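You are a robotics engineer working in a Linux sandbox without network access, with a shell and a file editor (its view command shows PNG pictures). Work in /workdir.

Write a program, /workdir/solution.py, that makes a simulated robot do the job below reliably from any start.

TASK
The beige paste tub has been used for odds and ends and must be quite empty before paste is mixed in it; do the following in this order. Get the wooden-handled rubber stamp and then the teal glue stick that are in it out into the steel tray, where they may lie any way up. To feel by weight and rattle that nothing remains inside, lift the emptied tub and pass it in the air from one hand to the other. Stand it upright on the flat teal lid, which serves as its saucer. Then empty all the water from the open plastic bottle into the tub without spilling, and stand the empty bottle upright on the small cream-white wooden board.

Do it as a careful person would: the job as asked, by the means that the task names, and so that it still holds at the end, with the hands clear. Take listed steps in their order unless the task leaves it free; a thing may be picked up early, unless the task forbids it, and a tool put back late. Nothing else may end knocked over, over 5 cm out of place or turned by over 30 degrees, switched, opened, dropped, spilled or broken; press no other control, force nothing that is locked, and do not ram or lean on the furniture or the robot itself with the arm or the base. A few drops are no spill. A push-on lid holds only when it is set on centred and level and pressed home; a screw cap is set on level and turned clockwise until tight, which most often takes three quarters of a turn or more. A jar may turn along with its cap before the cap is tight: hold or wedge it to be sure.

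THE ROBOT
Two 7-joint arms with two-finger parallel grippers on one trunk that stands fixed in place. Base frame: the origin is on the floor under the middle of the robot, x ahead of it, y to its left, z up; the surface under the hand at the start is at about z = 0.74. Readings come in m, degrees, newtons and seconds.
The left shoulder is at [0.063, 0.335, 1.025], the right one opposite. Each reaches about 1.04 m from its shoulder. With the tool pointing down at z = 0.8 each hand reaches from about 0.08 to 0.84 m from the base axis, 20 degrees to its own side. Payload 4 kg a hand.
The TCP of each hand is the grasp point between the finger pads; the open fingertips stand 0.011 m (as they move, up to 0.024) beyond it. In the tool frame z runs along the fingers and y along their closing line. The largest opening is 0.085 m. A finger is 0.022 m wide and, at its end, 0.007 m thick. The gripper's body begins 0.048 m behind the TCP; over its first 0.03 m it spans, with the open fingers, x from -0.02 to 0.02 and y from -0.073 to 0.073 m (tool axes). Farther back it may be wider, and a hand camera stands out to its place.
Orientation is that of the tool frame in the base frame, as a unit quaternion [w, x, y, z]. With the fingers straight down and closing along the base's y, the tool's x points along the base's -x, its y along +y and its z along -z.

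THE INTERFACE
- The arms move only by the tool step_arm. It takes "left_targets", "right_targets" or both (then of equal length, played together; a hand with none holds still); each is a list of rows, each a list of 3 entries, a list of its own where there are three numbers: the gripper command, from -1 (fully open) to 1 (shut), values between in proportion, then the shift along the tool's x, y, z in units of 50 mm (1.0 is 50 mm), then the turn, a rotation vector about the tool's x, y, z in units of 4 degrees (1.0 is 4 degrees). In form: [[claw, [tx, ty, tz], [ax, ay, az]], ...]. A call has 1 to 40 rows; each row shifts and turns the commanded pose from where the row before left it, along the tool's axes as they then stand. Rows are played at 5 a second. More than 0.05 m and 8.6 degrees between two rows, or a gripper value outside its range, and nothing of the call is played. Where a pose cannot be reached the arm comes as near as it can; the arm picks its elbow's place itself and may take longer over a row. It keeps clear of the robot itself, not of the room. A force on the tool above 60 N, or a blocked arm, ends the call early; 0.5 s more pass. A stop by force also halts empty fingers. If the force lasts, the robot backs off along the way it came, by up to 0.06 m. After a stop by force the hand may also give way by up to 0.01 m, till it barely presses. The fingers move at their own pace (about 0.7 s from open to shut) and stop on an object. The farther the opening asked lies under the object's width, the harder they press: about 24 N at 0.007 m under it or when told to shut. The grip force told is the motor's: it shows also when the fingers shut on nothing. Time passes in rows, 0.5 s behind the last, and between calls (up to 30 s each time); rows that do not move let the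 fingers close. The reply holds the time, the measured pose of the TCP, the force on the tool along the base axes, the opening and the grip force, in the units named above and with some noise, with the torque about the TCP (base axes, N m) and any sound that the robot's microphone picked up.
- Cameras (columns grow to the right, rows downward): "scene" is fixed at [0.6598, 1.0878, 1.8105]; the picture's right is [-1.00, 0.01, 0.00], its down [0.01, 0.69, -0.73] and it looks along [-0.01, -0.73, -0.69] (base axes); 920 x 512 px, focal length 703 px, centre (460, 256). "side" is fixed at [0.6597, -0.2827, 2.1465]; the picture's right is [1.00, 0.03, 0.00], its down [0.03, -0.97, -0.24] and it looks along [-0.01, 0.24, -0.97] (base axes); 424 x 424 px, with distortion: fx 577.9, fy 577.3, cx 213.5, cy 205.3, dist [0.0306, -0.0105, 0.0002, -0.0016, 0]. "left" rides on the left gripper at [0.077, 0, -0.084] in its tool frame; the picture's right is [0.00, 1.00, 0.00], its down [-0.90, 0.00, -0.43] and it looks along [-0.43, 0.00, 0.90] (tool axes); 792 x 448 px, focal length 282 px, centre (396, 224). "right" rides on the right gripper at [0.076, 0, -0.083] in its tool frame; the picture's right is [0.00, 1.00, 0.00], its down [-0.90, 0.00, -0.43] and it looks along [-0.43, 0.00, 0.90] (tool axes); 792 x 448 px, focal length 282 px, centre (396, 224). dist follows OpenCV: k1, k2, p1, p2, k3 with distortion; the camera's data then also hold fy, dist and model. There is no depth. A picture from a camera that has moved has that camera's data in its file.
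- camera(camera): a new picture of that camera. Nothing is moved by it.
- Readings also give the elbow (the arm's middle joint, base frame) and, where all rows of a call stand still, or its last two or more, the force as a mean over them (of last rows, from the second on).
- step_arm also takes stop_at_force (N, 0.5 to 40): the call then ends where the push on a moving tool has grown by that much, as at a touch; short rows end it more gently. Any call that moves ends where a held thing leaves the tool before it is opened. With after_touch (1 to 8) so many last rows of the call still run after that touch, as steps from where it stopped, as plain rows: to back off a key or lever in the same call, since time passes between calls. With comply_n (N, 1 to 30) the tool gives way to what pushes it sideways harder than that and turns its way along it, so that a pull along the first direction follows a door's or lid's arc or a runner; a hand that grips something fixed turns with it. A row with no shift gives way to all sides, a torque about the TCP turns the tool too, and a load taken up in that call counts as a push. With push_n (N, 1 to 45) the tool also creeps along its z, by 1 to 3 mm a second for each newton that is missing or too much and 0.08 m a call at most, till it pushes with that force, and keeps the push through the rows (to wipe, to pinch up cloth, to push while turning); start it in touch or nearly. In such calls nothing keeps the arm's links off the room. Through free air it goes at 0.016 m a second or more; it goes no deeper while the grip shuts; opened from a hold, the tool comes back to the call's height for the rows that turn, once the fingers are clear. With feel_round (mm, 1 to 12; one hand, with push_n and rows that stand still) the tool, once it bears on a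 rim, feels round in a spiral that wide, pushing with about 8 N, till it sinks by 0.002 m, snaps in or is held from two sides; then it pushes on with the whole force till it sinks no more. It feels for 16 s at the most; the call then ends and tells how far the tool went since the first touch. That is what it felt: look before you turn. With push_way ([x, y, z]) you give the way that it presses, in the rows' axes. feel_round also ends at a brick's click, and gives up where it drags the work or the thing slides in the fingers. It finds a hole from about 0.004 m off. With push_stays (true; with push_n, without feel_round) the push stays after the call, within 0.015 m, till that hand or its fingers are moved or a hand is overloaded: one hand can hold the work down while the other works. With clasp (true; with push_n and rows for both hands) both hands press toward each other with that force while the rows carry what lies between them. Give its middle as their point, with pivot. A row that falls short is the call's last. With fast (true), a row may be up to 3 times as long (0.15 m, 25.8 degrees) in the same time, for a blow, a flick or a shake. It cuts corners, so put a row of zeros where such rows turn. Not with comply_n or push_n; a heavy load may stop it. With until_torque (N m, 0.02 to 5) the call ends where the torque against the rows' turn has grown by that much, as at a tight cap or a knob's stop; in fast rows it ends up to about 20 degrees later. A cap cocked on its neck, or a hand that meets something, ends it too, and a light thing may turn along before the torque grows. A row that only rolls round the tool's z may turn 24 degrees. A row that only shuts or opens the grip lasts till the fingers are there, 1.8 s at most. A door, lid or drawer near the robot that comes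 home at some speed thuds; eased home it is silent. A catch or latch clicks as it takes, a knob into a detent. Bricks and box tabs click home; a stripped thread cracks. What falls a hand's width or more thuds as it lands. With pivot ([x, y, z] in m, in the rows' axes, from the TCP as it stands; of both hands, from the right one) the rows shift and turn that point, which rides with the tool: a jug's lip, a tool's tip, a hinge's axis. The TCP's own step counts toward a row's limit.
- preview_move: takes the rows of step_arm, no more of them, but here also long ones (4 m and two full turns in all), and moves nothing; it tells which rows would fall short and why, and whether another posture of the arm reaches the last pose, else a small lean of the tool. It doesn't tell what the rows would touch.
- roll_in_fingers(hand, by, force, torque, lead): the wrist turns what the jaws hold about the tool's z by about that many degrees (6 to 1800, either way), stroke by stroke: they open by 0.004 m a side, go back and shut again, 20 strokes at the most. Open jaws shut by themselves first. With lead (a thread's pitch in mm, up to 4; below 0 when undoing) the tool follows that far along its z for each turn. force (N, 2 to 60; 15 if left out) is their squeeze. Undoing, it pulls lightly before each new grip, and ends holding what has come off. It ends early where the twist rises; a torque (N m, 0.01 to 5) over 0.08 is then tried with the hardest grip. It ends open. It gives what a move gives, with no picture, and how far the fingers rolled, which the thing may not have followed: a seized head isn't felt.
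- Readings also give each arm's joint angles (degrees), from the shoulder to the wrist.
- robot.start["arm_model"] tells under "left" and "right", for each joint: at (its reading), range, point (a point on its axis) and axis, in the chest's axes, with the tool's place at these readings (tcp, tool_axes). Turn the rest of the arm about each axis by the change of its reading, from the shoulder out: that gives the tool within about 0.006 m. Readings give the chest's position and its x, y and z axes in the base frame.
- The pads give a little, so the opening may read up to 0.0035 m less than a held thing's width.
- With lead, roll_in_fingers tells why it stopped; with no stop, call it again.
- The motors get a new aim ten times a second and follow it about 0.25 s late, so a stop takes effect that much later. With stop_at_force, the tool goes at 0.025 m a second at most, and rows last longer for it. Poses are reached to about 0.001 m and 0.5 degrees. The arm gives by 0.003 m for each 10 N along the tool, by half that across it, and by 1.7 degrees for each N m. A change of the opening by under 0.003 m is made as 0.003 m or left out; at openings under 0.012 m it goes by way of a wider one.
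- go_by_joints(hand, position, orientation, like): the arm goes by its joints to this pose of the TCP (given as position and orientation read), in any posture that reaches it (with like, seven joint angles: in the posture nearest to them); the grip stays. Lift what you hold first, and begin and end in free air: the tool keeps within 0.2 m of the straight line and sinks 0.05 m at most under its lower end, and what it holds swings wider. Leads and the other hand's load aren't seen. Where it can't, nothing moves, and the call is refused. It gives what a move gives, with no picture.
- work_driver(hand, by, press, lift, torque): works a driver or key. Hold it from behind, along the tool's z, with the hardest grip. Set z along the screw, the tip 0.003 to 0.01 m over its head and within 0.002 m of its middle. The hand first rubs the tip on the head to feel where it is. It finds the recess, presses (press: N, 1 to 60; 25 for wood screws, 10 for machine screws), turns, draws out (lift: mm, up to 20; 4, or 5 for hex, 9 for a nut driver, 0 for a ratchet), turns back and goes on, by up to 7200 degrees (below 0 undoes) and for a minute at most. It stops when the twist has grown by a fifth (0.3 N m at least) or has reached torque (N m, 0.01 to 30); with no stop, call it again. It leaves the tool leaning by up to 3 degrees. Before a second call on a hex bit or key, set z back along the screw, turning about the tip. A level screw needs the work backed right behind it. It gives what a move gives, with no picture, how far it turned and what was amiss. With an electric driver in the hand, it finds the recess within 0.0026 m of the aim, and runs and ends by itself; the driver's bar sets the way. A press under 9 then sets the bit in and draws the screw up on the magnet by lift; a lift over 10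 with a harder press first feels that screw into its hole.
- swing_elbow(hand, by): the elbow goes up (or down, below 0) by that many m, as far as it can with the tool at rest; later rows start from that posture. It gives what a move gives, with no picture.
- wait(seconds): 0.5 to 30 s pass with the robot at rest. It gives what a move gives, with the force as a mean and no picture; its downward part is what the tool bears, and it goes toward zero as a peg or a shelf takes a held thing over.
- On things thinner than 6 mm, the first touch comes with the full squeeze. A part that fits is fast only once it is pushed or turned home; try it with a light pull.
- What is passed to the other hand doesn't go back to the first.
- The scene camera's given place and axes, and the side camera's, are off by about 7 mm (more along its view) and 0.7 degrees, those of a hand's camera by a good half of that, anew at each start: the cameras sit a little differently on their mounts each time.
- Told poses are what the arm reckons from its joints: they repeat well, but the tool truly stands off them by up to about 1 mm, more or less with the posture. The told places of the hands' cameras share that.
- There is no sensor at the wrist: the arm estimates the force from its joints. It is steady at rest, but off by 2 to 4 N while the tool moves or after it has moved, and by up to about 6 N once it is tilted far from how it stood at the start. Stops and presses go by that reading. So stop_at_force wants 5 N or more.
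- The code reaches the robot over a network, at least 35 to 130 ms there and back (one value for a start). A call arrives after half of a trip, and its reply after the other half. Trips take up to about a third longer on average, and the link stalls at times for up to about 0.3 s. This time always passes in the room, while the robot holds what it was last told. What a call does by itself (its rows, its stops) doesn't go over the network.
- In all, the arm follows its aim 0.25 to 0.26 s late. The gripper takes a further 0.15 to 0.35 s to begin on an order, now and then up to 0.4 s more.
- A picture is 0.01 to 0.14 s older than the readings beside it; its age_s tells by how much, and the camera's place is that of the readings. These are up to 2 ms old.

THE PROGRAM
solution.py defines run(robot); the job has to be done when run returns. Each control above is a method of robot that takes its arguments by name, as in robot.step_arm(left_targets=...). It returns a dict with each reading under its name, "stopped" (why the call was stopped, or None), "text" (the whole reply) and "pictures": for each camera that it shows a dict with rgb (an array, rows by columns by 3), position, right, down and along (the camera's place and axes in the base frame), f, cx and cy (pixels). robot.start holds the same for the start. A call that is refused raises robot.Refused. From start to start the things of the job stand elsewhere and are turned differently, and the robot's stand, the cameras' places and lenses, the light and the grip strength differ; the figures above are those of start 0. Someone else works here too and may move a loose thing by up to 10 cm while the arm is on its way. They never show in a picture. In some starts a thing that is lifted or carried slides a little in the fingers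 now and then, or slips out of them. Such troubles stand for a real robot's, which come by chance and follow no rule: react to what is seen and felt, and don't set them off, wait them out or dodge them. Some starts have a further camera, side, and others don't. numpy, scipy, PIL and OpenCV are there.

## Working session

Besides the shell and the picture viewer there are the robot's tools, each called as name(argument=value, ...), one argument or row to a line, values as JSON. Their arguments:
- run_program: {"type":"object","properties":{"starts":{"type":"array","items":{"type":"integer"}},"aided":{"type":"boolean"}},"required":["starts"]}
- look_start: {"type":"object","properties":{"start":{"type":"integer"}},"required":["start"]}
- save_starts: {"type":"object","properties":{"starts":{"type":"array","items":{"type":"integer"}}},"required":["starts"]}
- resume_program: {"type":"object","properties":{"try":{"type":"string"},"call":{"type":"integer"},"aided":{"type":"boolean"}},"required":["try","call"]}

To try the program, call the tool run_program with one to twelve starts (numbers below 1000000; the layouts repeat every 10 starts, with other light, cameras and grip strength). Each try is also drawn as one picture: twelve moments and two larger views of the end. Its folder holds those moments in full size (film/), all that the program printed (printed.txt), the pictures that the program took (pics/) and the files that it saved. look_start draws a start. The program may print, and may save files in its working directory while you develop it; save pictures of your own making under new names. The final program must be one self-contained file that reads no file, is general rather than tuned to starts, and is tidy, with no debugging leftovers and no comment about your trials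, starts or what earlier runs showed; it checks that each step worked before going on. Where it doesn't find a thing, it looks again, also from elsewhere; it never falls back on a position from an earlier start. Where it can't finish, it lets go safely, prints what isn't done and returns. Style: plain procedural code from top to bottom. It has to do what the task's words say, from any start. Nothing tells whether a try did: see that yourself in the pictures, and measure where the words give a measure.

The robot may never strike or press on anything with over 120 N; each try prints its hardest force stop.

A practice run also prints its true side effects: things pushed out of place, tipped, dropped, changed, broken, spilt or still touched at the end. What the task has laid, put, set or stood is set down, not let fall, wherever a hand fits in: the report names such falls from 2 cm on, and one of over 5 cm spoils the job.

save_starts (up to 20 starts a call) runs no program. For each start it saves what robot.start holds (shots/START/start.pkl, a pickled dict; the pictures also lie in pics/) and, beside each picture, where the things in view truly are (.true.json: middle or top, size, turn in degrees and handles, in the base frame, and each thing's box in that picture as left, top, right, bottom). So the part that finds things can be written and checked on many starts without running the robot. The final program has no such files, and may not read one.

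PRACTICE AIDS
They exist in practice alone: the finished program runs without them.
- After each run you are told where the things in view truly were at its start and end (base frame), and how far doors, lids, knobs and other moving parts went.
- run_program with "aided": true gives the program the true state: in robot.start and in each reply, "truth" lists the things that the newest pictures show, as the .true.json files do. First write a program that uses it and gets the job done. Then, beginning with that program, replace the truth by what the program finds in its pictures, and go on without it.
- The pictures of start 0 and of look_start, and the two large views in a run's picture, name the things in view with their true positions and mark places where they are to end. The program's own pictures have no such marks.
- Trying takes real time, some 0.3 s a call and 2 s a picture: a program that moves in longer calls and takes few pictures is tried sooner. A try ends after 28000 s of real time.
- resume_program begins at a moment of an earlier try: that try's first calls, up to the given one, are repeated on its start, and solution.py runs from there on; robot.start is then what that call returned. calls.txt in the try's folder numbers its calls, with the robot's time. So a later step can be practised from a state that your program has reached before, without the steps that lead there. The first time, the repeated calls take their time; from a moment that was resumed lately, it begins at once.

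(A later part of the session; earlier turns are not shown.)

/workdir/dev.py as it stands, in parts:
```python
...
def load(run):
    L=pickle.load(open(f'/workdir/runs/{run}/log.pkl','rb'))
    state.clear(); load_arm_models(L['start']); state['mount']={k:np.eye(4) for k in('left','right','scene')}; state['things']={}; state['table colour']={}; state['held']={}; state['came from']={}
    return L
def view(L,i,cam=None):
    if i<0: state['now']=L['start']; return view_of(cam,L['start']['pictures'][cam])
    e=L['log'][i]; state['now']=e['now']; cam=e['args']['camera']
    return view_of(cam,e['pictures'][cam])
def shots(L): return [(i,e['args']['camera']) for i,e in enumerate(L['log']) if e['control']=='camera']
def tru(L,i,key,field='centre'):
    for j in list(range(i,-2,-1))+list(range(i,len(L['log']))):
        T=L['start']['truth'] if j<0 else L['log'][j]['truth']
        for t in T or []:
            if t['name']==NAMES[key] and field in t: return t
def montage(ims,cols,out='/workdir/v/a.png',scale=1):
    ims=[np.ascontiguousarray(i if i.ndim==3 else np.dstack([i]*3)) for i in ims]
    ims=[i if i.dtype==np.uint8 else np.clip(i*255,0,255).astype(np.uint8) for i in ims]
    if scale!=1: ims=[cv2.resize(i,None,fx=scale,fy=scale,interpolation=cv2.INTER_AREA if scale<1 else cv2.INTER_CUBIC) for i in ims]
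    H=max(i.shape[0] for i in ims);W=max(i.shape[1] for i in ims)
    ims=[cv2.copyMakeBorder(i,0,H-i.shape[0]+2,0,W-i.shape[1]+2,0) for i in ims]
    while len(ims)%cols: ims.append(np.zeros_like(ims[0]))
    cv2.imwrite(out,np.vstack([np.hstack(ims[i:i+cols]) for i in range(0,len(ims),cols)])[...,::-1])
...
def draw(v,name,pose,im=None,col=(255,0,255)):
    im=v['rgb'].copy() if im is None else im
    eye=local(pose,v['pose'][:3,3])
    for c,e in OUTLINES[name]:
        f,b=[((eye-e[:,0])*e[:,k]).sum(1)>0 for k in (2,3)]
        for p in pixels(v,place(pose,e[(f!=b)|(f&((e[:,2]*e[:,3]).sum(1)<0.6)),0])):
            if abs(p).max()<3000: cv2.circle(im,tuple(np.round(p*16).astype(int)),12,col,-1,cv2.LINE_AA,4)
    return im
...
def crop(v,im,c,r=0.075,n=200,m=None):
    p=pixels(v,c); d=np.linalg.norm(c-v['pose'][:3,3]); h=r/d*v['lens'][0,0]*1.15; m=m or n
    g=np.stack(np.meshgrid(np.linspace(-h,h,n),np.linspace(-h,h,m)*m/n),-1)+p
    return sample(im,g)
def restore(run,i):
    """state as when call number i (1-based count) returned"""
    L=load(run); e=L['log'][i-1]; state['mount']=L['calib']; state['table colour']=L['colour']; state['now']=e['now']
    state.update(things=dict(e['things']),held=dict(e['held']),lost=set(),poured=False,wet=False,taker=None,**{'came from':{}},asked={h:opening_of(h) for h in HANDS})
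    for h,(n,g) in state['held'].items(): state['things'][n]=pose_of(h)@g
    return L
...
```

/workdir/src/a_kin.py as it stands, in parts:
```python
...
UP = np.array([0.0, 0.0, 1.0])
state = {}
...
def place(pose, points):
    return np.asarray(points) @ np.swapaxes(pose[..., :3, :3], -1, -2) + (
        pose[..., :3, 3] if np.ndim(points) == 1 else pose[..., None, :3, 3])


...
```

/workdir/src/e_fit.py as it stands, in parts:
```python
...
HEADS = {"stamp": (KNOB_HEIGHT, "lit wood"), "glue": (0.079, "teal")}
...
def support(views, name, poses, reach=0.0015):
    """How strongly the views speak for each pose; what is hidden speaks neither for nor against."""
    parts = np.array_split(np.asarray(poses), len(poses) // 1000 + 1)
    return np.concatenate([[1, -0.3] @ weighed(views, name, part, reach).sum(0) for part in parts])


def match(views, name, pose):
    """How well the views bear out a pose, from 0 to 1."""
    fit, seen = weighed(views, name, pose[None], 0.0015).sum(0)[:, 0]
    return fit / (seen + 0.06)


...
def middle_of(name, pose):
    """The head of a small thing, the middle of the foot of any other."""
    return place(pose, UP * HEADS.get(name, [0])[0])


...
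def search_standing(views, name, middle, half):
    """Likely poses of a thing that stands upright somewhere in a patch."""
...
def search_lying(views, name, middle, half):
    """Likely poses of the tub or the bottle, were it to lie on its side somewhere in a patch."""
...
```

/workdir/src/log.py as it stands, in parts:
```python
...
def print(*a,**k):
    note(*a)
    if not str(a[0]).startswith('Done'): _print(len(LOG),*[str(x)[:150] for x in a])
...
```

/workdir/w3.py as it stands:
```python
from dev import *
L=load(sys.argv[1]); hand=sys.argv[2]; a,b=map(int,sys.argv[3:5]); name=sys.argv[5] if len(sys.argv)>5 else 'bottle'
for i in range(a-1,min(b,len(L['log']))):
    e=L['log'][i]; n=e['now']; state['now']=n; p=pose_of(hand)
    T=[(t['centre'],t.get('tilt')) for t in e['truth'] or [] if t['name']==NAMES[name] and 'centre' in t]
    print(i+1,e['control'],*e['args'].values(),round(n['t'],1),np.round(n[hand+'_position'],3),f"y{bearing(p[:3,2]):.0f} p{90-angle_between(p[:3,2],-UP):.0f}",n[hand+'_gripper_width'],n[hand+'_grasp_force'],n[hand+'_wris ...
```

run_program(
  starts=[40,41,42,43,44,45],
  aided=true,
)

```text
start 40: the program ran to its end; ended at 842 s after 279 calls; force stops 0; side effects: water bottle tipped; picture: runs/016_start40/film.png
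truly, at the start (base frame, m): rubber stamp middle [0.623, -0.063, 0.791], turned -142.0 degrees; steel tray top [0.466, 0.218, 0.744], turned -166.0 degrees; glue stick middle [0.583, -0.095, 0.808], turned -139.0 degrees; paste tub middle [0.611, -0.071, 0.778], turned -140.0 degrees; tub lid middle [0.424, -0.108, 0.746], turned -142.0 degrees; water bottle middle [0.66, -0.219, 0.846], turned -131.0 degrees; primed board middle [0.958, 0.234, 0.744], turned -169.0 degrees; steel tray middle [0.466, 0.218, 0.753], turned -166.0 degrees; pot sharpener middle [0.532, 0.232, 0.76], turned -135.0 degrees; ruler middle [0.611, 0.28, 0.764], turned -112.0 degrees
truly, at the end (base frame, m): rubber stamp middle [0.386, 0.196, 0.783], turned -98.0 degrees; steel tray top [0.466, 0.218, 0.744], turned -166.0 degrees; glue stick middle [0.457, 0.216, 0.792], turned -97.0 degrees; paste tub middle [0.423, -0.11, 0.791], turned -55.0 degrees; tub lid middle [0.424, -0.108, 0.746], turned -142.0 degrees; water bottle middle [0.774, 0.055, 0.771], turned 156.0 degrees; primed board middle [0.958, 0.234, 0.744], turned -169.0 degrees; sponge middle [0.41, -0.452, 0.756]; paper ball middle [0.383, -0.551, 0.755]; paper ball middle [0.509, -0.367, 0.757]; practice sheet middle [0.593, -0.494, 0.74], its own corners [[0.615, -0.368, 0.74], [0.467, -0.516, 0.74], [0.571, -0.621, 0.74], [0.72, -0.472, 0.74]], 100% lying open; pot sharpener middle [0.532, 0.232, 0.76], turned -135.0 degrees; steel tray middle [0.466, 0.218, 0.753], turned -166.0 degrees; sharpener crank middle [0.443, -0.759, 0.801], turned to 0.0 degrees (shut 0.0, open 360.0); ruler middle [0.611, 0.28, 0.764], turned -112.0 degrees; shavings drawer middle [0.485, -0.71, 0.763], slid to 0.0 (shut 0.0, open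 0.046)
truly, parts that move: sharpener crank turns from 0 (shut) to 360 (open) degrees: 0 at the start, 0 to 0 on the way, 0 at the end; shavings drawer slides from 0 (shut) to 46 (open) mm: 0 at the start, 0 to 0 on the way, 0 at the end
27 Trying again, as the stamp has slipped out of the right hand.
108 Trying again, as the tub has slipped out of the right hand.
215 Trying again, as the bottle has slipped out of the left hand.
237 Trying again, as the left hand finds no way to the bottle.
244 Trying again, as the left hand finds no way to the bottle.
251 Trying again, as the left hand finds no way to the bottle.
258 Trying again, as the left hand finds no way to the bottle.
265 Trying again, as the left hand finds no way to the bottle.
272 Trying again, as the left hand finds no way to the bottle.
279 Trying again, as the left hand finds no way to the bottle.
279 Not done: stand the bottle on the board

start 41: the program ran to its end; ended at 516 s after 260 calls; force stops 0; side effects: none; picture: runs/016_start41/film.png
truly, at the start (base frame, m): rubber stamp middle [0.623, -0.063, 0.791], turned -142.0 degrees; steel tray top [0.466, 0.218, 0.744], turned -166.0 degrees; glue stick middle [0.583, -0.095, 0.808], turned -139.0 degrees; paste tub middle [0.611, -0.071, 0.778], turned -140.0 degrees; tub lid middle [0.448, -0.133, 0.746], turned -5.0 degrees; water bottle middle [0.528, -0.288, 0.846], turned 46.0 degrees; primed board middle [0.88, 0.132, 0.744], turned 28.0 degrees; steel tray middle [0.466, 0.218, 0.753], turned -166.0 degrees; pot sharpener middle [0.532, 0.231, 0.76], turned -135.0 degrees; paper ball middle [0.509, -0.367, 0.757]; ruler middle [0.611, 0.28, 0.764], turned -112.0 degrees; sponge middle [0.41, -0.453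, 0.756]
truly, at the end (base frame, m): rubber stamp middle [0.397, 0.202, 0.783], turned -150.0 degrees; steel tray top [0.466, 0.218, 0.744], turned -166.0 degrees; glue stick middle [0.469, 0.231, 0.757], turned -39.0 degrees; paste tub middle [0.447, -0.132, 0.791], turned -77.0 degrees; tub lid middle [0.448, -0.133, 0.746], turned -5.0 degrees; water bottle middle [0.879, 0.134, 0.855], turned -20.0 degrees; primed board middle [0.88, 0.132, 0.744], turned 28.0 degrees; sponge middle [0.41, -0.453, 0.756]; paper ball middle [0.383, -0.551, 0.755]; paper ball middle [0.509, -0.367, 0.757]; practice sheet middle [0.593, -0.494, 0.74], its own corners [[0.615, -0.368, 0.74], [0.467, -0.516, 0.74], [0.571, -0.621, 0.74], [0.72, -0.472, 0.74]], 100% lying open; steel tray middle [0.466, 0.218, 0.753], turned -166.0 degrees; sharpener crank middle [0.443, -0.759, 0.801], turned to 0.0 degrees (shut 0.0, open 360.0); ruler middle [0.611, 0.28, 0.764], turned -111.0 degrees; pot sharpener middle [0.546, 0.225, 0.76], turned -133.0 degrees
truly, parts that move: sharpener crank turns from 0 (shut) to 360 (open) degrees: 0 at the start, 0 to 0 on the way, 0 at the end; shavings drawer slides from 0 (shut) to 46 (open) mm: 0 at the start, 0 to 0 on the way, 0 at the end
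34 Trying again, as the stamp has slipped out of the right hand.
78 Trying again, as the glue has slipped out of the right hand.
145 Trying again, as the tub has slipped out of the left hand.

start 42: the program ran to its end; ended at 480 s after 239 calls; force stops 0; side effects: none; picture: runs/016_start42/film.png
truly, at the start (base frame, m): rubber stamp middle [0.694, -0.063, 0.791], turned -142.0 degrees; steel tray top [0.536, 0.218, 0.744], turned -166.0 degrees; glue stick middle [0.654, -0.095, 0.808], turned -139.0 degrees; paste tub middle [0.682, -0.071, 0.778], turned -140.0 degrees; tub lid middle [0.501, -0.102, 0.746], turned 33.0 degrees; water bottle middle [0.677, -0.263, 0.846], turned 96.0 degrees; primed board middle [0.952, 0.233, 0.744], turned -142.0 degrees; steel tray middle [0.536, 0.218, 0.753], turned -166.0 degrees; pot sharpener middle [0.603, 0.232, 0.76], turned -135.0 degrees; ruler middle [0.681, 0.28, 0.764], turned -112.0 degrees
truly, at the end (base frame, m): rubber stamp middle [0.494, 0.204, 0.783], turned -98.0 degrees; steel tray top [0.532, 0.218, 0.744], turned -166.0 degrees; glue stick middle [0.433, 0.214, 0.769], turned 58.0 degrees; paste tub middle [0.5, -0.103, 0.791], turned -28.0 degrees; tub lid middle [0.501, -0.103, 0.746], turned 33.0 degrees; water bottle middle [0.948, 0.225, 0.854], turned 158.0 degrees; primed board middle [0.952, 0.233, 0.744], turned -142.0 degrees; sponge middle [0.481, -0.452, 0.756]; paper ball middle [0.453, -0.551, 0.755]; paper ball middle [0.579, -0.367, 0.757]
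58 Trying again, as the glue has slipped out of the right hand.
106 Trying again, as the tub has slipped out of the right hand.
212 Trying again, as the bottle has slipped in the left hand.
230 STOPPED stopped in row 5 (left hand): the held thing left the tool; the commanded pose is now the measured one
230 Trying again, as the bottle has slipped out of the left hand.

start 43: the program ran to its end; ended at 335 s after 141 calls; force stops 0; side effects: paste tub tipped; stamp was dropped, not set down; picture: runs/016_start43/film.png
truly, at the start (base frame, m): rubber stamp middle [0.623, -0.063, 0.791], turned -142.0 degrees; steel tray top [0.466, 0.218, 0.744], turned -166.0 degrees; glue stick middle [0.583, -0.095, 0.808], turned -139.0 degrees; paste tub middle [0.611, -0.071, 0.778], turned -140.0 degrees; tub lid middle [0.475, -0.147, 0.746], turned 146.0 degrees; water bottle middle [0.619, -0.253, 0.846], turned -138.0 degrees; primed board middle [0.873, 0.148, 0.744], turned -50.0 degrees; paper ball middle [0.509, -0.367, 0.757]
truly, at the end (base frame, m): rubber stamp middle [0.604, -0.084, 0.777], turned 106.0 degrees; steel tray top [0.466, 0.218, 0.744], turned -166.0 degrees; glue stick middle [0.597, -0.063, 0.755], turned -165.0 degrees; paste tub middle [0.611, -0.085, 0.789], turned -161.0 degrees; tub lid middle [0.475, -0.147, 0.746], turned 146.0 degrees; water bottle middle [0.619, -0.253, 0.846], turned -138.0 degrees; primed board middle [0.873, 0.148, 0.744], turned -50.0 degrees; pot sharpener middle [0.532, 0.231, 0.76], turned -135.0 degrees; steel tray middle [0.466, 0.218, 0.753], turned -166.0 degrees; ruler middle [0.611, 0.28, 0.764], turned -112.0 degrees; HB pencil middle [0.814, -0.172, 0.744], turned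 -164.0 degrees; paper ball middle [0.509, -0.367, 0.757]; lid middle [0.735, -0.354, 0.746], turned -135.0 degrees; eraser middle [0.967, -0.102, 0.746], turned 71.0 degrees
truly, parts that move: sharpener crank turns from 0 (shut) to 360 (open) degrees: 0 at the start, 0 to 0 on the way, 0 at the end; shavings drawer slides from 0 (shut) to 46 (open) mm: 0 at the start, 0 to 0 on the way, 0 at the end
27 Trying again, as the stamp has slipped out of the right hand.
54 Trying again, as the right hand has missed the stamp.
78 Trying again, as the right hand has missed the stamp.
95 Trying again, as the right hand finds no way to the stamp.
125 Trying again, as the stamp has slipped out of the left hand.
130 Trying again, as the left hand was stopped: it fell short.
135 Trying again, as the left hand was stopped: it fell short.
140 Trying again, as the left hand was stopped: it fell short.
141 In clearing the left hand, the left hand was stopped: it fell short.
141 In clearing the right hand, the right hand finds no way to its place of rest.
141 Not done: get the stamp into the tray; get the glue stick into the tray; pass the tub from hand to hand; stand the tub on its lid; pour the water into the tub;

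start 44: the program ran to its end; ended at 436 s after 227 calls; force stops 0; side effects: none; picture: runs/016_start44/film.png
truly, at the start (base frame, m): rubber stamp middle [0.659, -0.098, 0.791], turned -142.0 degrees; steel tray top [0.501, 0.183, 0.744], turned -166.0 degrees; glue stick middle [0.619, -0.13, 0.808], turned -139.0 degrees; paste tub middle [0.647, -0.106, 0.778], turned -140.0 degrees; tub lid middle [0.523, -0.201, 0.746], turned 93.0 degrees; water bottle middle [0.874, -0.365, 0.846], turned 101.0 degrees; primed board middle [0.919, 0.12, 0.744], turned 92.0 degrees; paper ball middle [0.544, -0.402, 0.757]; sponge middle [0.446, -0.488, 0.756]; steel tray middle [0.501, 0.183, 0.753], turned -166.0 degrees
truly, at the end (base frame, m): rubber stamp middle [0.454, 0.168, 0.783], turned -70.0 degrees; steel tray top [0.501, 0.183, 0.744], turned -166.0 degrees; glue stick middle [0.506, 0.205, 0.792], turned -94.0 degrees; paste tub middle [0.522, -0.201, 0.791], turned -43.0 degrees; tub lid middle [0.523, -0.201, 0.746], turned 93.0 degrees; water bottle middle [0.917, 0.12, 0.855], turned 111.0 degrees; primed board middle [0.919, 0.12, 0.744], turned 92.0 degrees; sponge middle [0.446, -0.488, 0.756]; paper ball middle [0.418, -0.587, 0.755]; paper ball middle [0.544, -0.402, 0.757]; practice sheet middle [0.629, -0.53, 0.74], its own corners [[0.651, -0.403, 0.74], [0.502, -0.551, 0.74], [0.607, -0.656, 0.74], [0.755, -0.508, 0.74]], 100% lying open

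start 45: the program ran to its end; ended at 599 s after 300 calls; force stops 0; side effects: none; picture: runs/016_start45/film.png
truly, at the start (base frame, m): rubber stamp middle [0.623, -0.063, 0.791], turned -142.0 degrees; steel tray top [0.466, 0.218, 0.744], turned -166.0 degrees; glue stick middle [0.583, -0.095, 0.808], turned -139.0 degrees; paste tub middle [0.611, -0.071, 0.778], turned -140.0 degrees; tub lid middle [0.325, -0.006, 0.746], turned 76.0 degrees; water bottle middle [0.585, -0.233, 0.846], turned -95.0 degrees; primed board middle [0.905, 0.136, 0.744], turned -33.0 degrees; steel tray middle [0.466, 0.218, 0.753], turned -166.0 degrees; paper ball middle [0.509, -0.367, 0.757]; pot sharpener middle [0.532, 0.231, 0.76], turned -135.0 degrees
truly, at the end (base frame, m): rubber stamp middle [0.363, 0.221, 0.76], turned -103.0 degrees; steel tray top [0.466, 0.218, 0.744], turned -166.0 degrees; glue stick middle [0.445, 0.203, 0.757], turned -174.0 degrees; paste tub middle [0.323, -0.007, 0.791], turned -75.0 degrees; tub lid middle [0.325, -0.006, 0.746], turned 76.0 degrees; water bottle middle [0.906, 0.134, 0.855], turned -147.0 degrees; primed board middle [0.905, 0.136, 0.744], turned -33.0 degrees; sponge middle [0.41, -0.453, 0.756]; paper ball middle [0.383, -0.551, 0.755]; paper ball middle [0.509, -0.367, 0.757]; practice sheet middle [0.593, -0.494, 0.74], its own corners [[0.615, -0.368, 0.74], [0.467, -0.516, 0.74], [0.571, -0.621, 0.74], [0.72, -0.472, 0.74]], 100% lying open; pot sharpener middle [0.532, 0.231, 0.76], turned -135.0 degrees; steel tray middle [0.466, 0.218, 0.753], turned -166.0 degrees; sharpener crank middle [0.443, -0.759, 0.801], turned to 0.0 degrees (shut 0.0, open 360.0); ruler middle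 [0.611, 0.28, 0.764], turned -112.0 degrees
truly, parts that move: sharpener crank turns from 0 (shut) to 360 (open) degrees: 0 at the start, 0 to 0 on the way, 0 at the end; shavings drawer slides from 0 (shut) to 46 (open) mm: 0 at the start, 0 to 0 on the way, 0 at the end
31 Trying again, as the stamp has slipped out of the right hand.
48 Trying again, as the glue has slipped out of the right hand.
111 Trying again, as the tub has slipped out of the left hand.
129 Trying again, as the left hand has missed the tub.
151 Trying again, as the left hand has missed the tub.
241 REFUSED step_arm the rows must be a list of 1 to 40 entries
241 Trying again, as step_arm was refused: the rows must be a list of 1 to 40 entries.
```

```bash
cd /workdir && cat > lg.sh <<'E'
#!/bin/bash
# lg.sh run from to [exclude-regex]
awk -F'[][ ]' -v a=$2 -v b=$3 '$2>=a && $2<=b' runs/$1/out.txt | grep -Ev "${4:-find (lid|tray|board) True|place of rest|Done}" | sed -E 's/ t[0-9]+ c[0-9]+\] +/ /; s/^\[//; s/true tilt /t/; s/, /,/g' | cut -c1-140
E
chmod +x lg.sh; echo 43; ./lg.sh 016_start43 20 141; echo; echo 40; ./lg.sh 016_start40 205 245 'find (lid|tray|board|tub|glue|stamp) True|place of rest|Done'
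```

```text
43
21 find tub True [0.612,-0.07,0.74] 0d ERR [0,1,-1] t0 q0.76
21 find stamp True [0.625,-0.061,0.812] 0d ERR [0,1,-1] t6 q0.57
23 take right stamp 0.0309 [0.4,-1.5,2.3]
26 HOOK ('drop','stamp','lift',0.8)
27 Trying again,as the stamp has slipped out of the right hand.
39 find tub True [0.608,-0.073,0.74] 0d ERR [0,-1,-1] t0 q0.81
39 find bottle True [0.62,-0.253,0.74] 0d ERR [1,0,1] t0 q0.55
39 find glue True [0.579,-0.097,0.826] 0d ERR [-2,-1,3] t6 q0.66
39 find stamp True [0.633,-0.094,0.805] 0d ERR [0,-1,1] t40 q0.49
41 enter left the tub's rim n32 k5 s0.98 1 [0.61,-0.04,0.9] y-87 p20 dq7
44 find tub True [0.609,-0.071,0.74] 0d ERR [1,1,-1] t0 q0.63
46 touch left -0.6mm calls 1
48 enter right the stamp n175 k43 s0.52 1 [0.63,-0.09,0.93] y-131 p80 dq16
51 find tub True [0.609,-0.071,0.74] 0d ERR [0,1,-1] t0 q0.79
51 find stamp True [0.634,-0.093,0.804] 0d ERR [1,1,0] t41 q0.55
54 take right stamp 0.0456 [-1.9,-2.1,2.0]
54 Trying again,as the right hand has missed the stamp.
63 find tub True [0.608,-0.072,0.74] 0d ERR [1,-1,-1] t0 q0.81
63 find bottle True [0.62,-0.253,0.74] 0d ERR [1,0,1] t0 q0.53
63 find glue True [0.579,-0.095,0.826] 0d ERR [-1,0,2] t6 q0.67
63 find stamp True [0.632,-0.093,0.805] 0d ERR [0,0,0] t39 q0.49
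65 enter left the tub's rim n32 k5 s0.98 1 [0.61,-0.04,0.9] y-88 p20 dq7
68 find tub True [0.608,-0.069,0.74] 0d ERR [1,2,-1] t0 q0.64
70 touch left -0.5mm calls 1
72 enter right the stamp n117 k43 s0.39 1 [0.63,-0.09,0.93] y-131 p80 dq17
75 find tub True [0.608,-0.071,0.74] 0d ERR [0,1,-1] t0 q0.80
75 find stamp True [0.632,-0.092,0.805] 0d ERR [0,2,0] t39 q0.56
78 take right stamp 0.0456 [-2.3,-2.0,0.6]
78 Trying again,as the right hand has missed the stamp.
87 find tub True [0.607,-0.07,0.74] 0d ERR [1,0,-1] t0 q0.81
87 find bottle True [0.62,-0.253,0.74] 0d ERR [1,0,1] t0 q0.54
87 find glue True [0.578,-0.092,0.825] 0d ERR [0,0,2] t6 q0.68
87 find stamp True [0.63,-0.092,0.806] 0d ERR [1,1,0] t39 q0.49
89 enter left the tub's rim n33 k5 s0.98 1 [0.61,-0.04,0.9] y-89 p20 dq7
92 find tub True [0.607,-0.068,0.74] 0d ERR [1,2,-1] t0 q0.64
94 touch left -0.7mm calls 1
95 enter FAILED right the stamp 0
95 Trying again,as the right hand finds no way to the stamp.
101 find tub True [0.607,-0.07,0.74] 0d ERR [1,0,-1] t0 q0.81
101 find bottle True [0.62,-0.253,0.74] 0d ERR [1,0,1] t0 q0.52
101 find glue True [0.578,-0.093,0.825] 0d ERR [0,-1,2] t6 q0.67
101 find stamp True [0.63,-0.093,0.806] 0d ERR [1,0,0] t39 q0.48
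106 enter right the tub's rim n12 k9 s-0.01 J [0.6,-0.04,0.9] y-70 p20 dq5
109 find tub True [0.607,-0.069,0.74] 0d ERR [1,1,-1] t0 q0.79
111 touch right 0.0mm calls 1
116 enter left the stamp n11 k178 s0.15 J [0.63,-0.09,0.93] y39 p80 dq20
119 find tub True [0.607,-0.07,0.74] 0d ERR [1,0,-1] t0 q0.80
119 find stamp True [0.63,-0.093,0.805] 0d ERR [1,0,0] t40 q0.57
121 take left stamp 0.0375 [-1.7,-1.6,6.3]
125 Trying again,as the stamp has slipped out of the left hand.
130 Trying again,as the left hand was stopped: it fell short.
135 Trying again,as the left hand was stopped: it fell short.
140 Trying again,as the left hand was stopped: it fell short.
141 In clearing the left hand,the left hand was stopped: it fell short.
141 Not done: get the stamp into the tray; get the glue stick into the tray; pass the tub from hand to hand; stand the tub on its lid; pour 

40
208 hold bottle [0.528,-0.207,1.005] 136d ERR [0,1,2] t133 q0.47->0.50 by 2mm 2d
214 HOOK ('tip','bottle','stand_bottle enter',0.6)
215 enter FAILED left the board 263
215 Trying again,as the bottle has slipped out of the left hand.
221 find bottle False [0.857,0.166,0.74] 74d ERR [-3,55,-2] t90 q0.04
222 enter left a view n270 k35 s2.40 1 [0.81,0.25,0.98] y-60 p65 dq5
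224 find bottle False [0.857,0.166,0.74] 74d ERR [-3,55,-2] t90 q0.04
225 enter right a view n372 k59 s2.44 1 [0.66,-0.3,0.98] y30 p65 dq2
227 find bottle False [0.857,0.166,0.74] 74d ERR [-3,55,-2] t90 q0.03
228 enter left a view n335 k35 s2.44 1 [0.7,0.29,0.97] y-61 p65 dq2
230 find bottle False [0.857,0.166,0.74] 74d ERR [-3,55,-2] t90 q0.04
231 enter right a view n476 k67 s2.44 1 [0.4,-0.34,0.97] y60 p65 dq1
233 find bottle False [0.857,0.166,0.74] 74d ERR [-3,55,-2] t90 q0.04
234 enter left a view n410 k27 s2.01 1 [0.45,0.3,0.97] y-91 p65 dq3
236 find bottle True [0.815,0.154,0.772] 90d ERR [-1,1,1] t90 q0.44
237 enter FAILED left the bottle 6
237 Trying again,as the left hand finds no way to the bottle.
240 find bottle False [0.815,0.154,0.772] 90d ERR [-1,1,1] t90 q0.19
241 enter left a view n339 k35 s2.42 1 [0.76,0.24,1.01] y-60 p65 dq3
243 find bottle True [0.816,0.153,0.772] 90d ERR [0,1,1] t90 q0.37
244 enter FAILED left the bottle 6
244 Trying again,as the left hand finds no way to the bottle.
```

View /workdir/runs/016_start43/film.png

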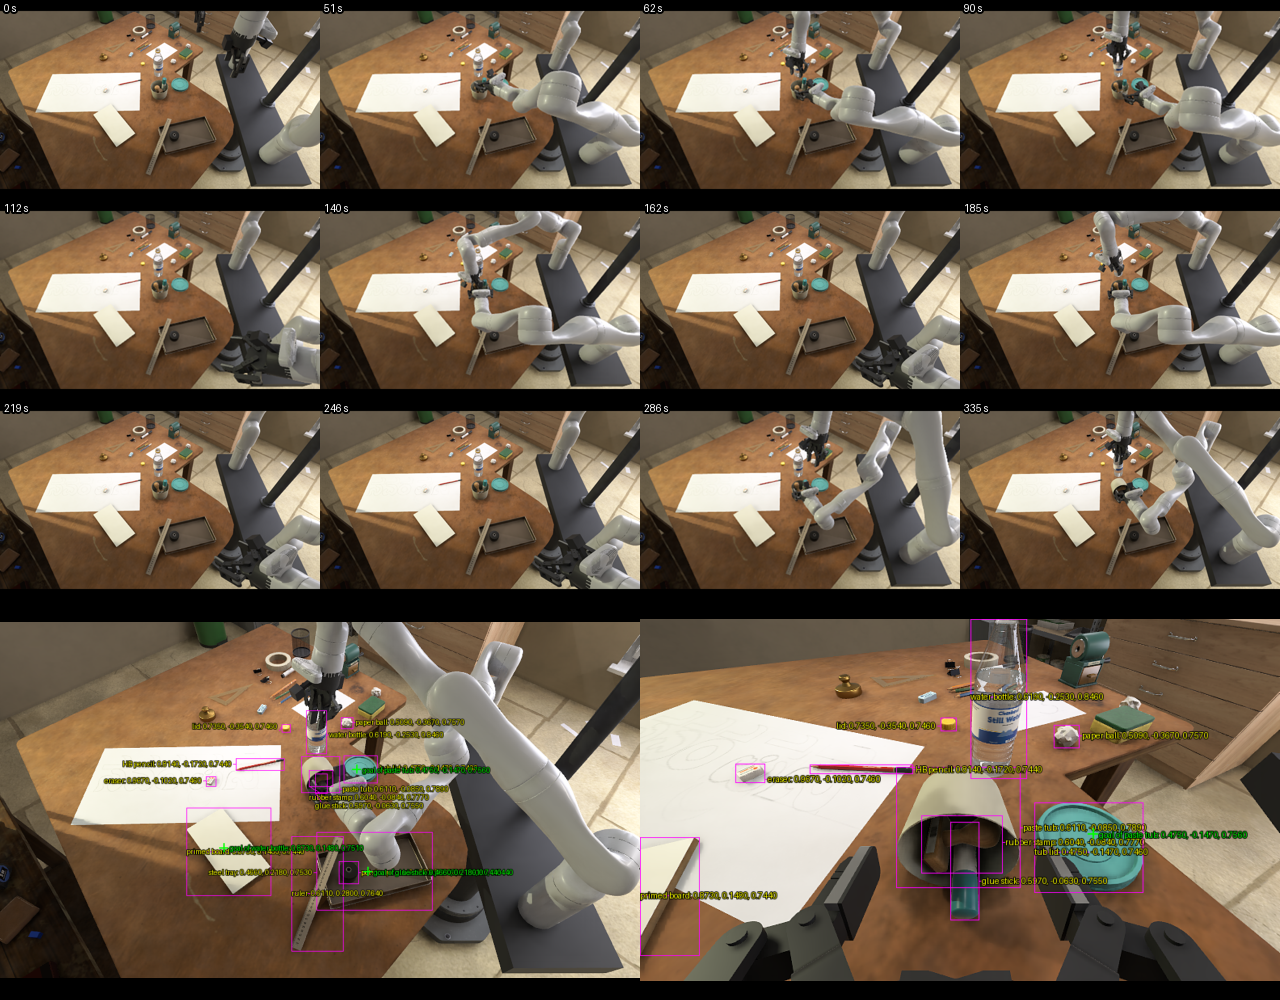

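```bash
cd /workdir && python3 w3.py 016_start43 right 51 55 stamp; python3 w3.py 016_start43 left 119 127 stamp; cat > w4.py <<'E'
from dev import *
run=sys.argv[1]; name=sys.argv[3]; ims=[]
for i in map(int,sys.argv[2].split(',')):
    L=restore(run,i+1); v=view(L,i-1); c=middle_of(name,state['things'][name]) if name in HEADS else place(state['things'][name],0.07*UP)
    ims.append(crop(v,draw(v,name,state['things'][name]) if len(sys.argv)>5 else v['rgb'],c,float(sys.argv[4]),380))
montage(ims,3)
E
python3 w4.py 016_start43 49,50,51,61,117,118 stamp 0.075
```

```text
51 camera scene 128.8 [ 0.634 -0.092  0.932] y-131 p80 0.0459 0.0 [-2.2, -2.5, 1.7] ([0.626, -0.081, 0.788], 41)
52 step_arm 11 15 139.7 [ 0.634 -0.092  0.809] y-129 p80 0.0459 0.1 [-2.5, -1.4, 2.8] ([0.626, -0.081, 0.787], 41)
53 step_arm 1 145.3 [ 0.634 -0.092  0.814] y-137 p80 0.0387 35.9 [-2.2, -2.4, 8.6] ([0.627, -0.082, 0.79], 35)
54 step_arm 1 146.9 [ 0.634 -0.092  0.814] y-137 p80 0.0456 0.0 [-1.9, -2.1, 2.0] ([0.625, -0.081, 0.788], 38)
55 step_arm 1 147.8 [ 0.634 -0.092  0.814] y-137 p80 0.0456 0.2 [-1.8, -2.2, 2.0] ([0.625, -0.081, 0.788], 38)
119 camera scene 289.1 [ 0.629 -0.093  0.933] y39 p80 0.0465 0.0 [-0.4, -1.3, 1.0] ([0.623, -0.081, 0.789], 40)
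120 step_arm 11 15 300.2 [ 0.628 -0.094  0.809] y39 p80 0.0465 0.1 [-1.1, -2.3, 3.1] ([0.623, -0.081, 0.789], 40)
121 step_arm 1 305.9 [ 0.627 -0.094  0.815] y47 p80 0.0375 36.1 [-1.7, -1.6, 6.3] ([0.624, -0.082, 0.792], 34)
122 wait 0.5 307.0 [ 0.628 -0.094  0.815] y46 p80 0.0375 35.9 [-1.7, -1.6, 6.3] ([0.624, -0.082, 0.792], 34)
123 step_arm 4 308.4 [ 0.628 -0.094  0.818] y41 p81 0.0372 35.8 [0.2, -1.3, -4.1] ([0.625, -0.083, 0.795], 32)
124 wait 0.5 309.6 [ 0.628 -0.094  0.819] y41 p81 0.0372 35.9 [0.1, -1.4, -3.6] ([0.624, -0.083, 0.796], 31)
125 step_arm 10 313.0 [ 0.626 -0.094  0.934] y44 p80 0.0 28.1 [1.3, -1.0, 2.3] ([0.604, -0.084, 0.777], 69)
126 step_arm 1 315.1 [ 0.626 -0.094  0.935] y44 p80 0.0249 0.0 [1.4, -1.1, 1.9] ([0.604, -0.084, 0.777], 69)
127 step_arm 7 316.8 [ 0.624 -0.095  0.948] y44 p80 0.0249 0.0 [-1.1, -1.4, 1.2] ([0.604, -0.084, 0.777], 69)
```

View /workdir/v/a.png

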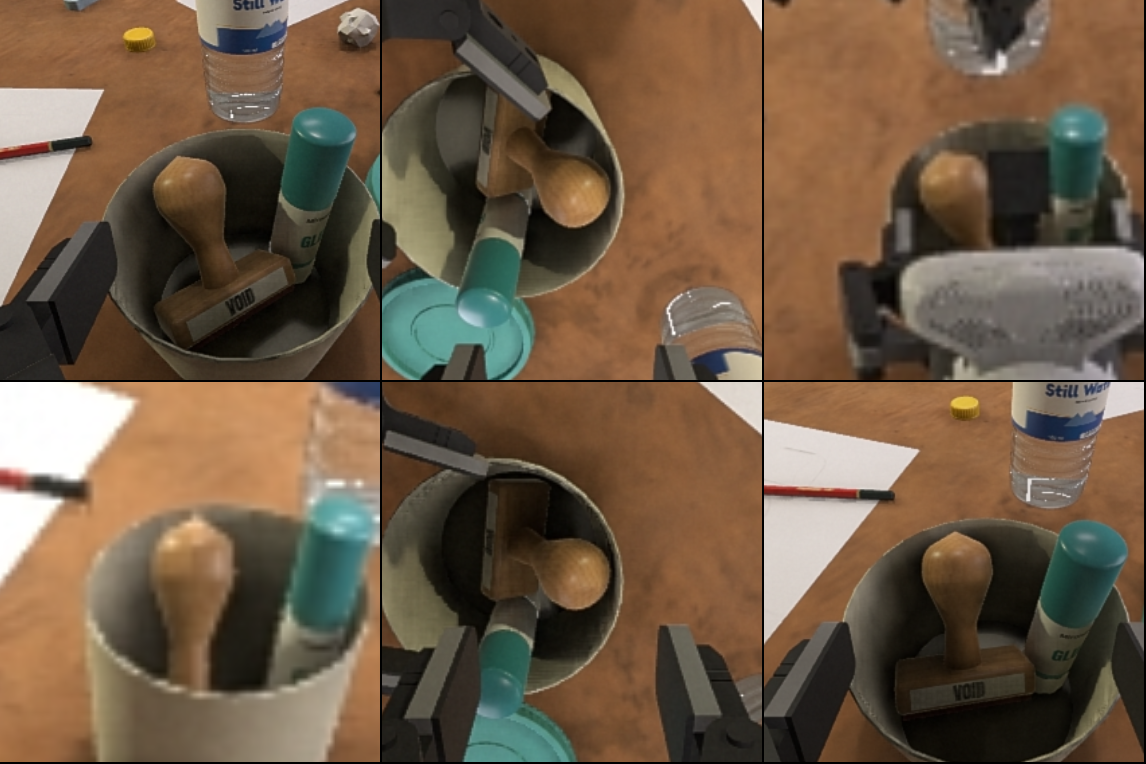

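```bash
cd /workdir && X='find (lid|tray|board|bottle) True|place of rest|Done'; echo 42; ./lg.sh 016_start42 55 90 "$X"; python3 w3.py 016_start42 left 211 231 | grep -v camera; echo 45; ./lg.sh 016_start45 110 175 'find (lid|tray|board|bottle|glue|stamp) True|place of rest|Done'
python3 - <<'E'
from dev import *
ims=[]
def add(run,i,name,r,dr=False):
    L=restore(run,i+1); v=view(L,i-1); c=np.array(tru(L,i,name)['centre'])
    ims.append(crop(v,draw(v,name,state['things'][name]) if dr else v['rgb'],c,r,300))
for i in (219,221,223,226): add('016_start40',i,'bottle',0.13)
L=load('016_start42'); s=shots(L)
for i in [j+1 for j,c in s if 60<j<66][:2]+[j+1 for j,c in s if 78<j<100][-2:]: add('016_start42',i,'glue',0.09)
L=load('016_start45'); s=shots(L)
for i in [j+1 for j,c in s if 112<j<127][:6:][1:5]: add('016_start45',i,'tub',0.1,True)
montage(ims,4)
E
```

```text
42
57 HOOK ('drop','glue','lift',0.5)
58 Trying again,as the glue has slipped out of the right hand.
64 find tub True [0.682,-0.07,0.74] 0d ERR [2,-1,-1] t0 q0.79
64 find glue True [0.703,-0.052,0.803] 49d ERR [4,0,1] t54 q0.75
64 find stamp True [0.502,0.206,0.806] 0d ERR [4,2,1] t0 q0.46
66 enter right the glue n39 k179 s-0.14 1 [0.7,-0.05,0.92] y39 p80 dq17
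69 find tub True [0.679,-0.068,0.74] 0d ERR [-1,1,-1] t0 q0.83
69 find glue True [0.7,-0.052,0.8] 57d ERR [-2,1,2] t54 q0.74
71 take right glue 0.0249 [0.1,0.5,-0.1]
77 enter right the tray n265 k23 s0.38 1 [0.41,0.2,0.84] y18 p66 dq7
88 touch right 23.9mm calls 6
211 wait 0.5 417.6 [ 0.453 -0.117  0.962] y-76 p23 0.0583 32.9 [-2.2, 0.1, 1.7] ([0.45, -0.12, 0.951], 15)
212 step_arm 23 423.9 [0.728 0.075 0.953] y-39 p25 0.0249 38.6 [-0.7, -1.9, 2.1] ([0.716, 0.07, 0.848], 5)
213 wait 0.5 425.0 [0.728 0.075 0.953] y-39 p25 0.0249 38.9 [-0.8, -1.7, 2.2] ([0.716, 0.07, 0.848], 5)
214 step_arm 4 426.5 [0.728 0.075 0.99 ] y-39 p25 0.0249 38.4 [-1.3, -1.0, 2.7] ([0.716, 0.07, 0.885], 5)
215 step_arm 13 432.3 [0.728 0.075 0.99 ] y-39 p25 0.0244 38.4 [-1.0, -0.9, 2.6] ([0.716, 0.07, 0.884], 5)
219 step_arm 13 438.2 [0.728 0.075 0.99 ] y-39 p25 0.0244 38.4 [-1.5, -0.4, 2.1] ([0.716, 0.07, 0.884], 6)
223 wait 0.5 447.8 [0.728 0.075 0.99 ] y-39 p25 0.0244 38.4 [-1.5, -0.1, 2.1] ([0.715, 0.07, 0.885], 6)
224 step_arm 15 451.3 [0.976 0.227 1.024] y-7 p32 0.0244 39.0 [0.6, -0.8, 0.1] ([0.956, 0.225, 0.92], 8)
225 step_arm 20 458.5 [0.976 0.228 1.025] y-7 p32 0.024 38.7 [-0.6, -1.7, 1.1] ([0.956, 0.226, 0.921], 8)
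229 wait 0.5 462.3 [0.976 0.227 1.025] y-7 p32 0.024 38.6 [-0.5, -1.7, 1.0] ([0.956, 0.225, 0.921], 8)
230 step_arm 5 463.9 [0.957 0.232 0.981] y-6 p24 0.0 27.1 [-0.9, -0.5, 1.4] ([0.95, 0.225, 0.855], 1)
231 step_arm 1 465.3 [0.957 0.232 0.981] y-6 p24 0.0249 0.1 [-1.1, -0.3, 1.0] ([0.948, 0.225, 0.855], 0)
45
110 HOOK ('drop','tub','stand_tub enter',0.9)
111 enter FAILED left the lid 106
111 Trying again,as the tub has slipped out of the left hand.
117 find tub True [0.396,-0.039,0.786] 84d ERR [-3,-5,4] t11 q0.49
119 enter left the tub n188 k16 s0.98 1 [0.46,0.02,0.92] y-92 p34 dq14
122 find tub True [0.41,-0.048,0.791] 84d ERR [2,-13,9] t11 q0.42
123 enter left the tub n148 k83 s0.99 1 [0.37,0.03,0.93] y-101 p34 dq17
126 find tub True [0.406,-0.04,0.788] 84d ERR [0,-5,5] t11 q0.46
129 take left tub 0.0301 [1.1,0.4,-0.5]
129 Trying again,as the left hand has missed the tub.
135 find tub True [0.408,-0.057,0.784] 84d ERR [-2,-5,4] t9 q0.52
137 enter left the tub n187 k12 s0.97 1 [0.46,0.0,0.93] y-85 p30 dq17
140 find tub True [0.425,-0.064,0.788] 84d ERR [3,-11,7] t9 q0.40
141 enter left the tub n150 k83 s0.99 1 [0.38,0.01,0.92] y-99 p34 dq19
144 find tub True [0.409,-0.057,0.785] 84d ERR [-2,-5,5] t9 q0.48
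145 enter left the tub n182 k83 s0.99 1 [0.38,0.03,0.92] y-117 p34 dq13
148 find tub True [0.413,-0.059,0.787] 84d ERR [1,-6,6] t9 q0.51
151 take left tub 0.0301 [3.0,0.8,-1.8]
151 Trying again,as the left hand has missed the tub.
157 find tub True [0.428,-0.045,0.74] 0d ERR [0,0,-1] t0 q0.74
159 enter left the tub n522 k82 s0.98 1 [0.4,0.0,0.92] y21 p59 dq126
162 find tub True [0.428,-0.045,0.74] 0d ERR [0,0,-1] t0 q0.85
164 take left tub 0.0059 [1.7,-0.7,0.7]
170 enter left the lid n154 k14 s0.99 1 [0.28,0.02,0.91] y50 p59 dq8
171 enter right a view n232 k86 s2.19 1 [0.44,-0.12,0.96] y135 p45 dq0
174 hold tub [0.323,-0.003,0.834] 1d ERR [0,0,1] t1 q0.34->0.76 by 5mm 1d
```

View /workdir/v/a.png

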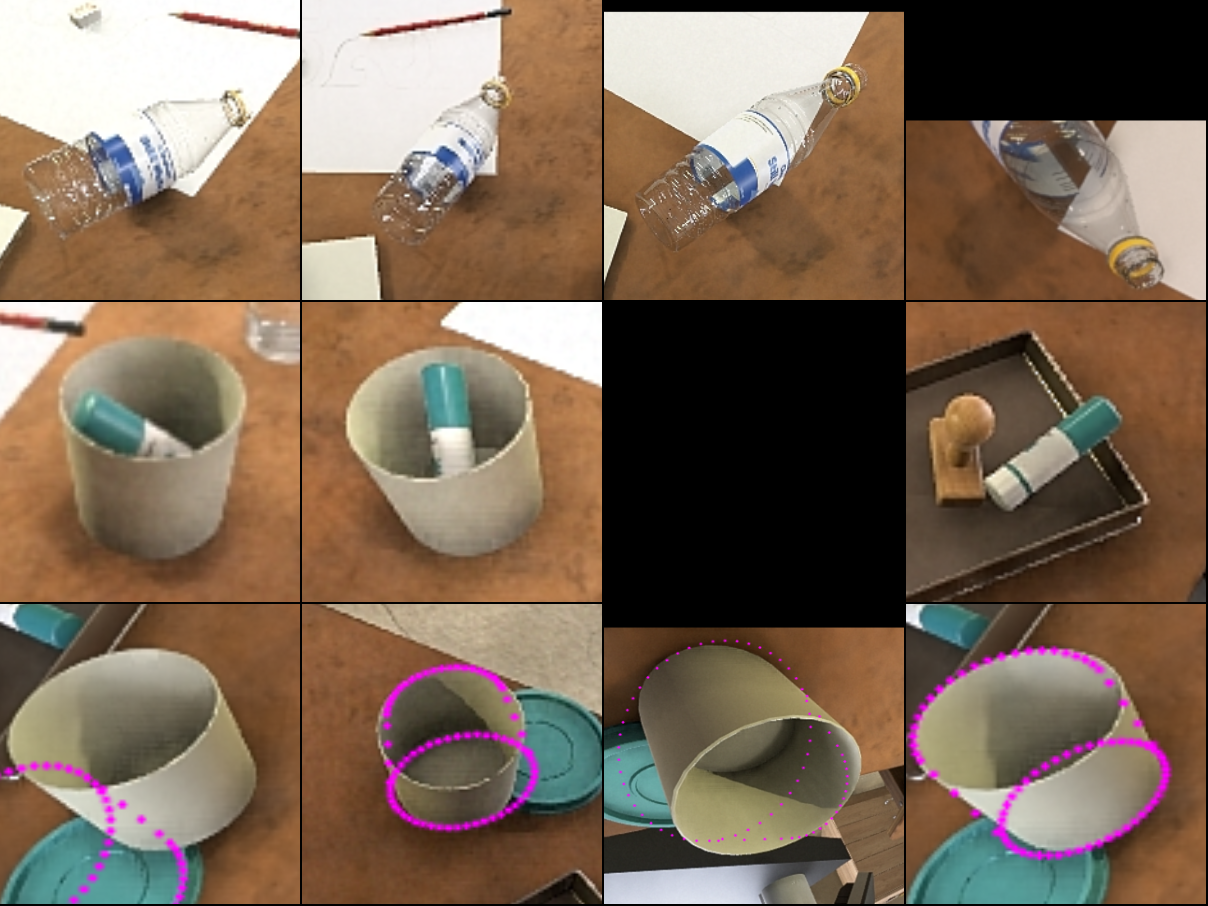

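```bash
cd /workdir && python3 - <<'E' | cut -c1-250
from dev import *
L=load('016_start43')
for i in range(125,141):
    e=L['log'][i]; n=e['now']
    if e['control']=='camera': continue
    print(i+1,e['control'],e['args'],e['stack'][-5:-2],n['left_position'],n['left_joint angles'],n['right_position'],[l for l in n['text'].split('\n') if ':' not in l or len(l)>75][:2])
print(state['arm']['left']['range'].tolist())
E
```

```text
126 step_arm {'left_targets': 1} ['run', 'run', 'insist'] [0.6259, -0.0939, 0.9352] [44.3, 69.2, 41.9, 9.6, 150.3, -101.9, 104.8] [0.5969, -0.0419, 0.8291] []
127 step_arm {'left_targets': 7} ['run', 'insist', 'regroup'] [0.6237, -0.0949, 0.9479] [42.2, 70.7, 43.2, 1.8, 147.8, -106.7, 102.5] [0.5969, -0.0419, 0.8291] ['left hand out of reach, approached as far as the arm can: row 3 (row 3: joint 4 at its e
128 step_arm {'right_targets': 1} ['run', 'run', 'insist'] [0.6236, -0.0949, 0.9479] [42.2, 70.7, 43.2, 1.8, 147.8, -106.7, 102.5] [0.5969, -0.0419, 0.829] []
129 step_arm {'right_targets': 8} ['run', 'insist', 'regroup'] [0.6236, -0.0949, 0.948] [42.2, 70.7, 43.2, 1.8, 147.8, -106.7, 102.5] [0.5828, -0.0036, 0.8646] ['right hand out of reach, approached as far as the arm can: row 6 (row 6: joint 6 at its 
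130 step_arm {'left_targets': 8} ['enter', 'enter', 'change_posture'] [0.6224, -0.0936, 0.9574] [42.2, 70.1, 43.5, 1.5, 147.8, -107.4, 102.4] [0.5829, -0.0049, 0.8639] ['left hand out of reach, approached as far as the arm can: row 1 (row 1: joint 4 
131 step_arm {'left_targets': 1} ['run', 'run', 'insist'] [0.6224, -0.0936, 0.9574] [42.2, 70.1, 43.5, 1.5, 147.8, -107.4, 102.4] [0.5829, -0.0043, 0.8642] []
132 step_arm {'left_targets': 7} ['run', 'insist', 'regroup'] [0.619, -0.0942, 0.9691] [42.8, 68.9, 45.3, 2.2, 146.3, -107.7, 102.6] [0.5829, -0.0043, 0.8641] ['left hand out of reach, approached as far as the arm can: row 3 (row 3: joint 4 at its en
133 step_arm {'right_targets': 1} ['run', 'run', 'insist'] [0.6189, -0.0943, 0.9698] [42.6, 68.9, 45.2, 1.8, 146.2, -107.9, 102.5] [0.583, -0.0043, 0.8641] []
134 step_arm {'right_targets': 7} ['run', 'insist', 'regroup'] [0.6188, -0.0943, 0.9699] [42.6, 68.9, 45.2, 1.8, 146.2, -107.9, 102.5] [0.5809, -0.0026, 0.8651] ['right hand out of reach, approached as far as the arm can: row 2 (row 2: joint 6 at its
135 step_arm {'left_targets': 7} ['enter', 'enter', 'change_posture'] [0.6177, -0.0937, 0.979] [42.8, 68.1, 46.3, 2.1, 145.4, -108.1, 102.8] [0.5812, -0.0025, 0.8652] ['left hand out of reach, approached as far as the arm can: row 1 (row 1: joint 4 a
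136 step_arm {'left_targets': 1} ['run', 'run', 'insist'] [0.6177, -0.0937, 0.9787] [42.8, 68.1, 46.3, 2.1, 145.4, -108.1, 102.8] [0.5812, -0.0025, 0.8653] []
137 step_arm {'left_targets': 7} ['run', 'insist', 'regroup'] [0.6144, -0.0934, 0.9908] [43.1, 67.1, 50.1, 2.2, 141.7, -108.8, 102.8] [0.5812, -0.0025, 0.8652] ['left hand out of reach, approached as far as the arm can: row 3 (row 3: joint 4 at its e
138 step_arm {'right_targets': 1} ['run', 'run', 'insist'] [0.6145, -0.0933, 0.991] [43.1, 67.1, 50.1, 2.2, 141.7, -108.8, 102.8] [0.5812, -0.0025, 0.8653] []
139 step_arm {'right_targets': 7} ['run', 'insist', 'regroup'] [0.6148, -0.0929, 0.9913] [42.8, 67.2, 50.1, 1.6, 141.6, -109.1, 102.6] [0.5804, -0.0013, 0.8661] ['right hand out of reach, approached as far as the arm can: row 2 (row 2: joint 6 at its
140 step_arm {'left_targets': 6} ['enter', 'enter', 'change_posture'] [0.6133, -0.0916, 1.0005] [42.6, 66.5, 50.0, 1.4, 141.2, -109.7, 102.6] [0.5803, -0.0012, 0.8662] ['left hand out of reach, approached as far as the arm can: row 1 (row 1: joint 4 
141 step_arm {'left_targets': 7} ['enter', 'enter', 'change_posture'] [0.612, -0.0908, 1.0101] [42.8, 65.7, 50.4, 1.3, 141.2, -110.1, 102.7] [0.5803, -0.0013, 0.8661] ['left hand out of reach, approached as far as the arm can: row 1 (row 1: joint 4 a
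[[-175.0, 175.0], [-126.0, 126.0], [-175.0, 175.0], [2.0, 145.0], [-175.0, 175.0], [-117.0, 117.0], [-175.0, 175.0]]
```

```bash
cd /workdir && cat > w5.py <<'E'
from dev import *
import time
run='016_start40'
for ids in ([219,220,221],[219,220,221,223],[219,220,221,223,226],[238,239,240],[238,239,240,242]):
    L=restore(run,ids[0]); V=[view(L,i-1) for i in ids]
    t=tru(L,ids[-1],'bottle'); c=np.array(t['centre']); t0=time.time()
    P=search_lying(V,'bottle',np.array([0.857,0.166]),(0.16,0.16))+search_standing(V,'bottle',np.array([0.857,0.166]),(0.16,0.16))
    print(ids,[(int(np.linalg.norm(place(p,UP*0.1065)-c)*1000),round(float(match(V,'bottle',p)),2),round(float(support(V,'bottle',[p])[0]),2)) for p in P],round(time.time()-t0))
E
python3 w5.py
```

```text
[219, 220, 221] [(14, 0.21, -0.05), (38, 0.19, -0.06), (6, 0.17, -0.08), (90, 0.16, -0.09), (101, 0.14, -0.1), (227, 0.08, -0.09)] 3
[219, 220, 221, 223] [(1, 0.37, 0.14), (205, 0.19, -0.12), (39, 0.21, -0.13), (259, 0.08, -0.13), (261, 0.11, -0.22), (240, 0.06, -0.16)] 3
[219, 220, 221, 223, 226] [(2, 0.43, 0.31), (40, 0.26, -0.06), (205, 0.19, -0.12), (259, 0.08, -0.13), (261, 0.11, -0.22), (240, 0.06, -0.16)] 4
[238, 239, 240] [(13, 0.2, -0.06), (225, 0.17, -0.1), (38, 0.19, -0.06), (89, 0.16, -0.09), (283, 0.11, -0.09), (323, 0.1, -0.1)] 3
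[238, 239, 240, 242] [(1, 0.36, 0.14), (40, 0.22, -0.12), (213, 0.13, -0.22), (250, 0.0, -0.11), (255, 0.0, -0.11), (207, 0.03, -0.11)] 3
```

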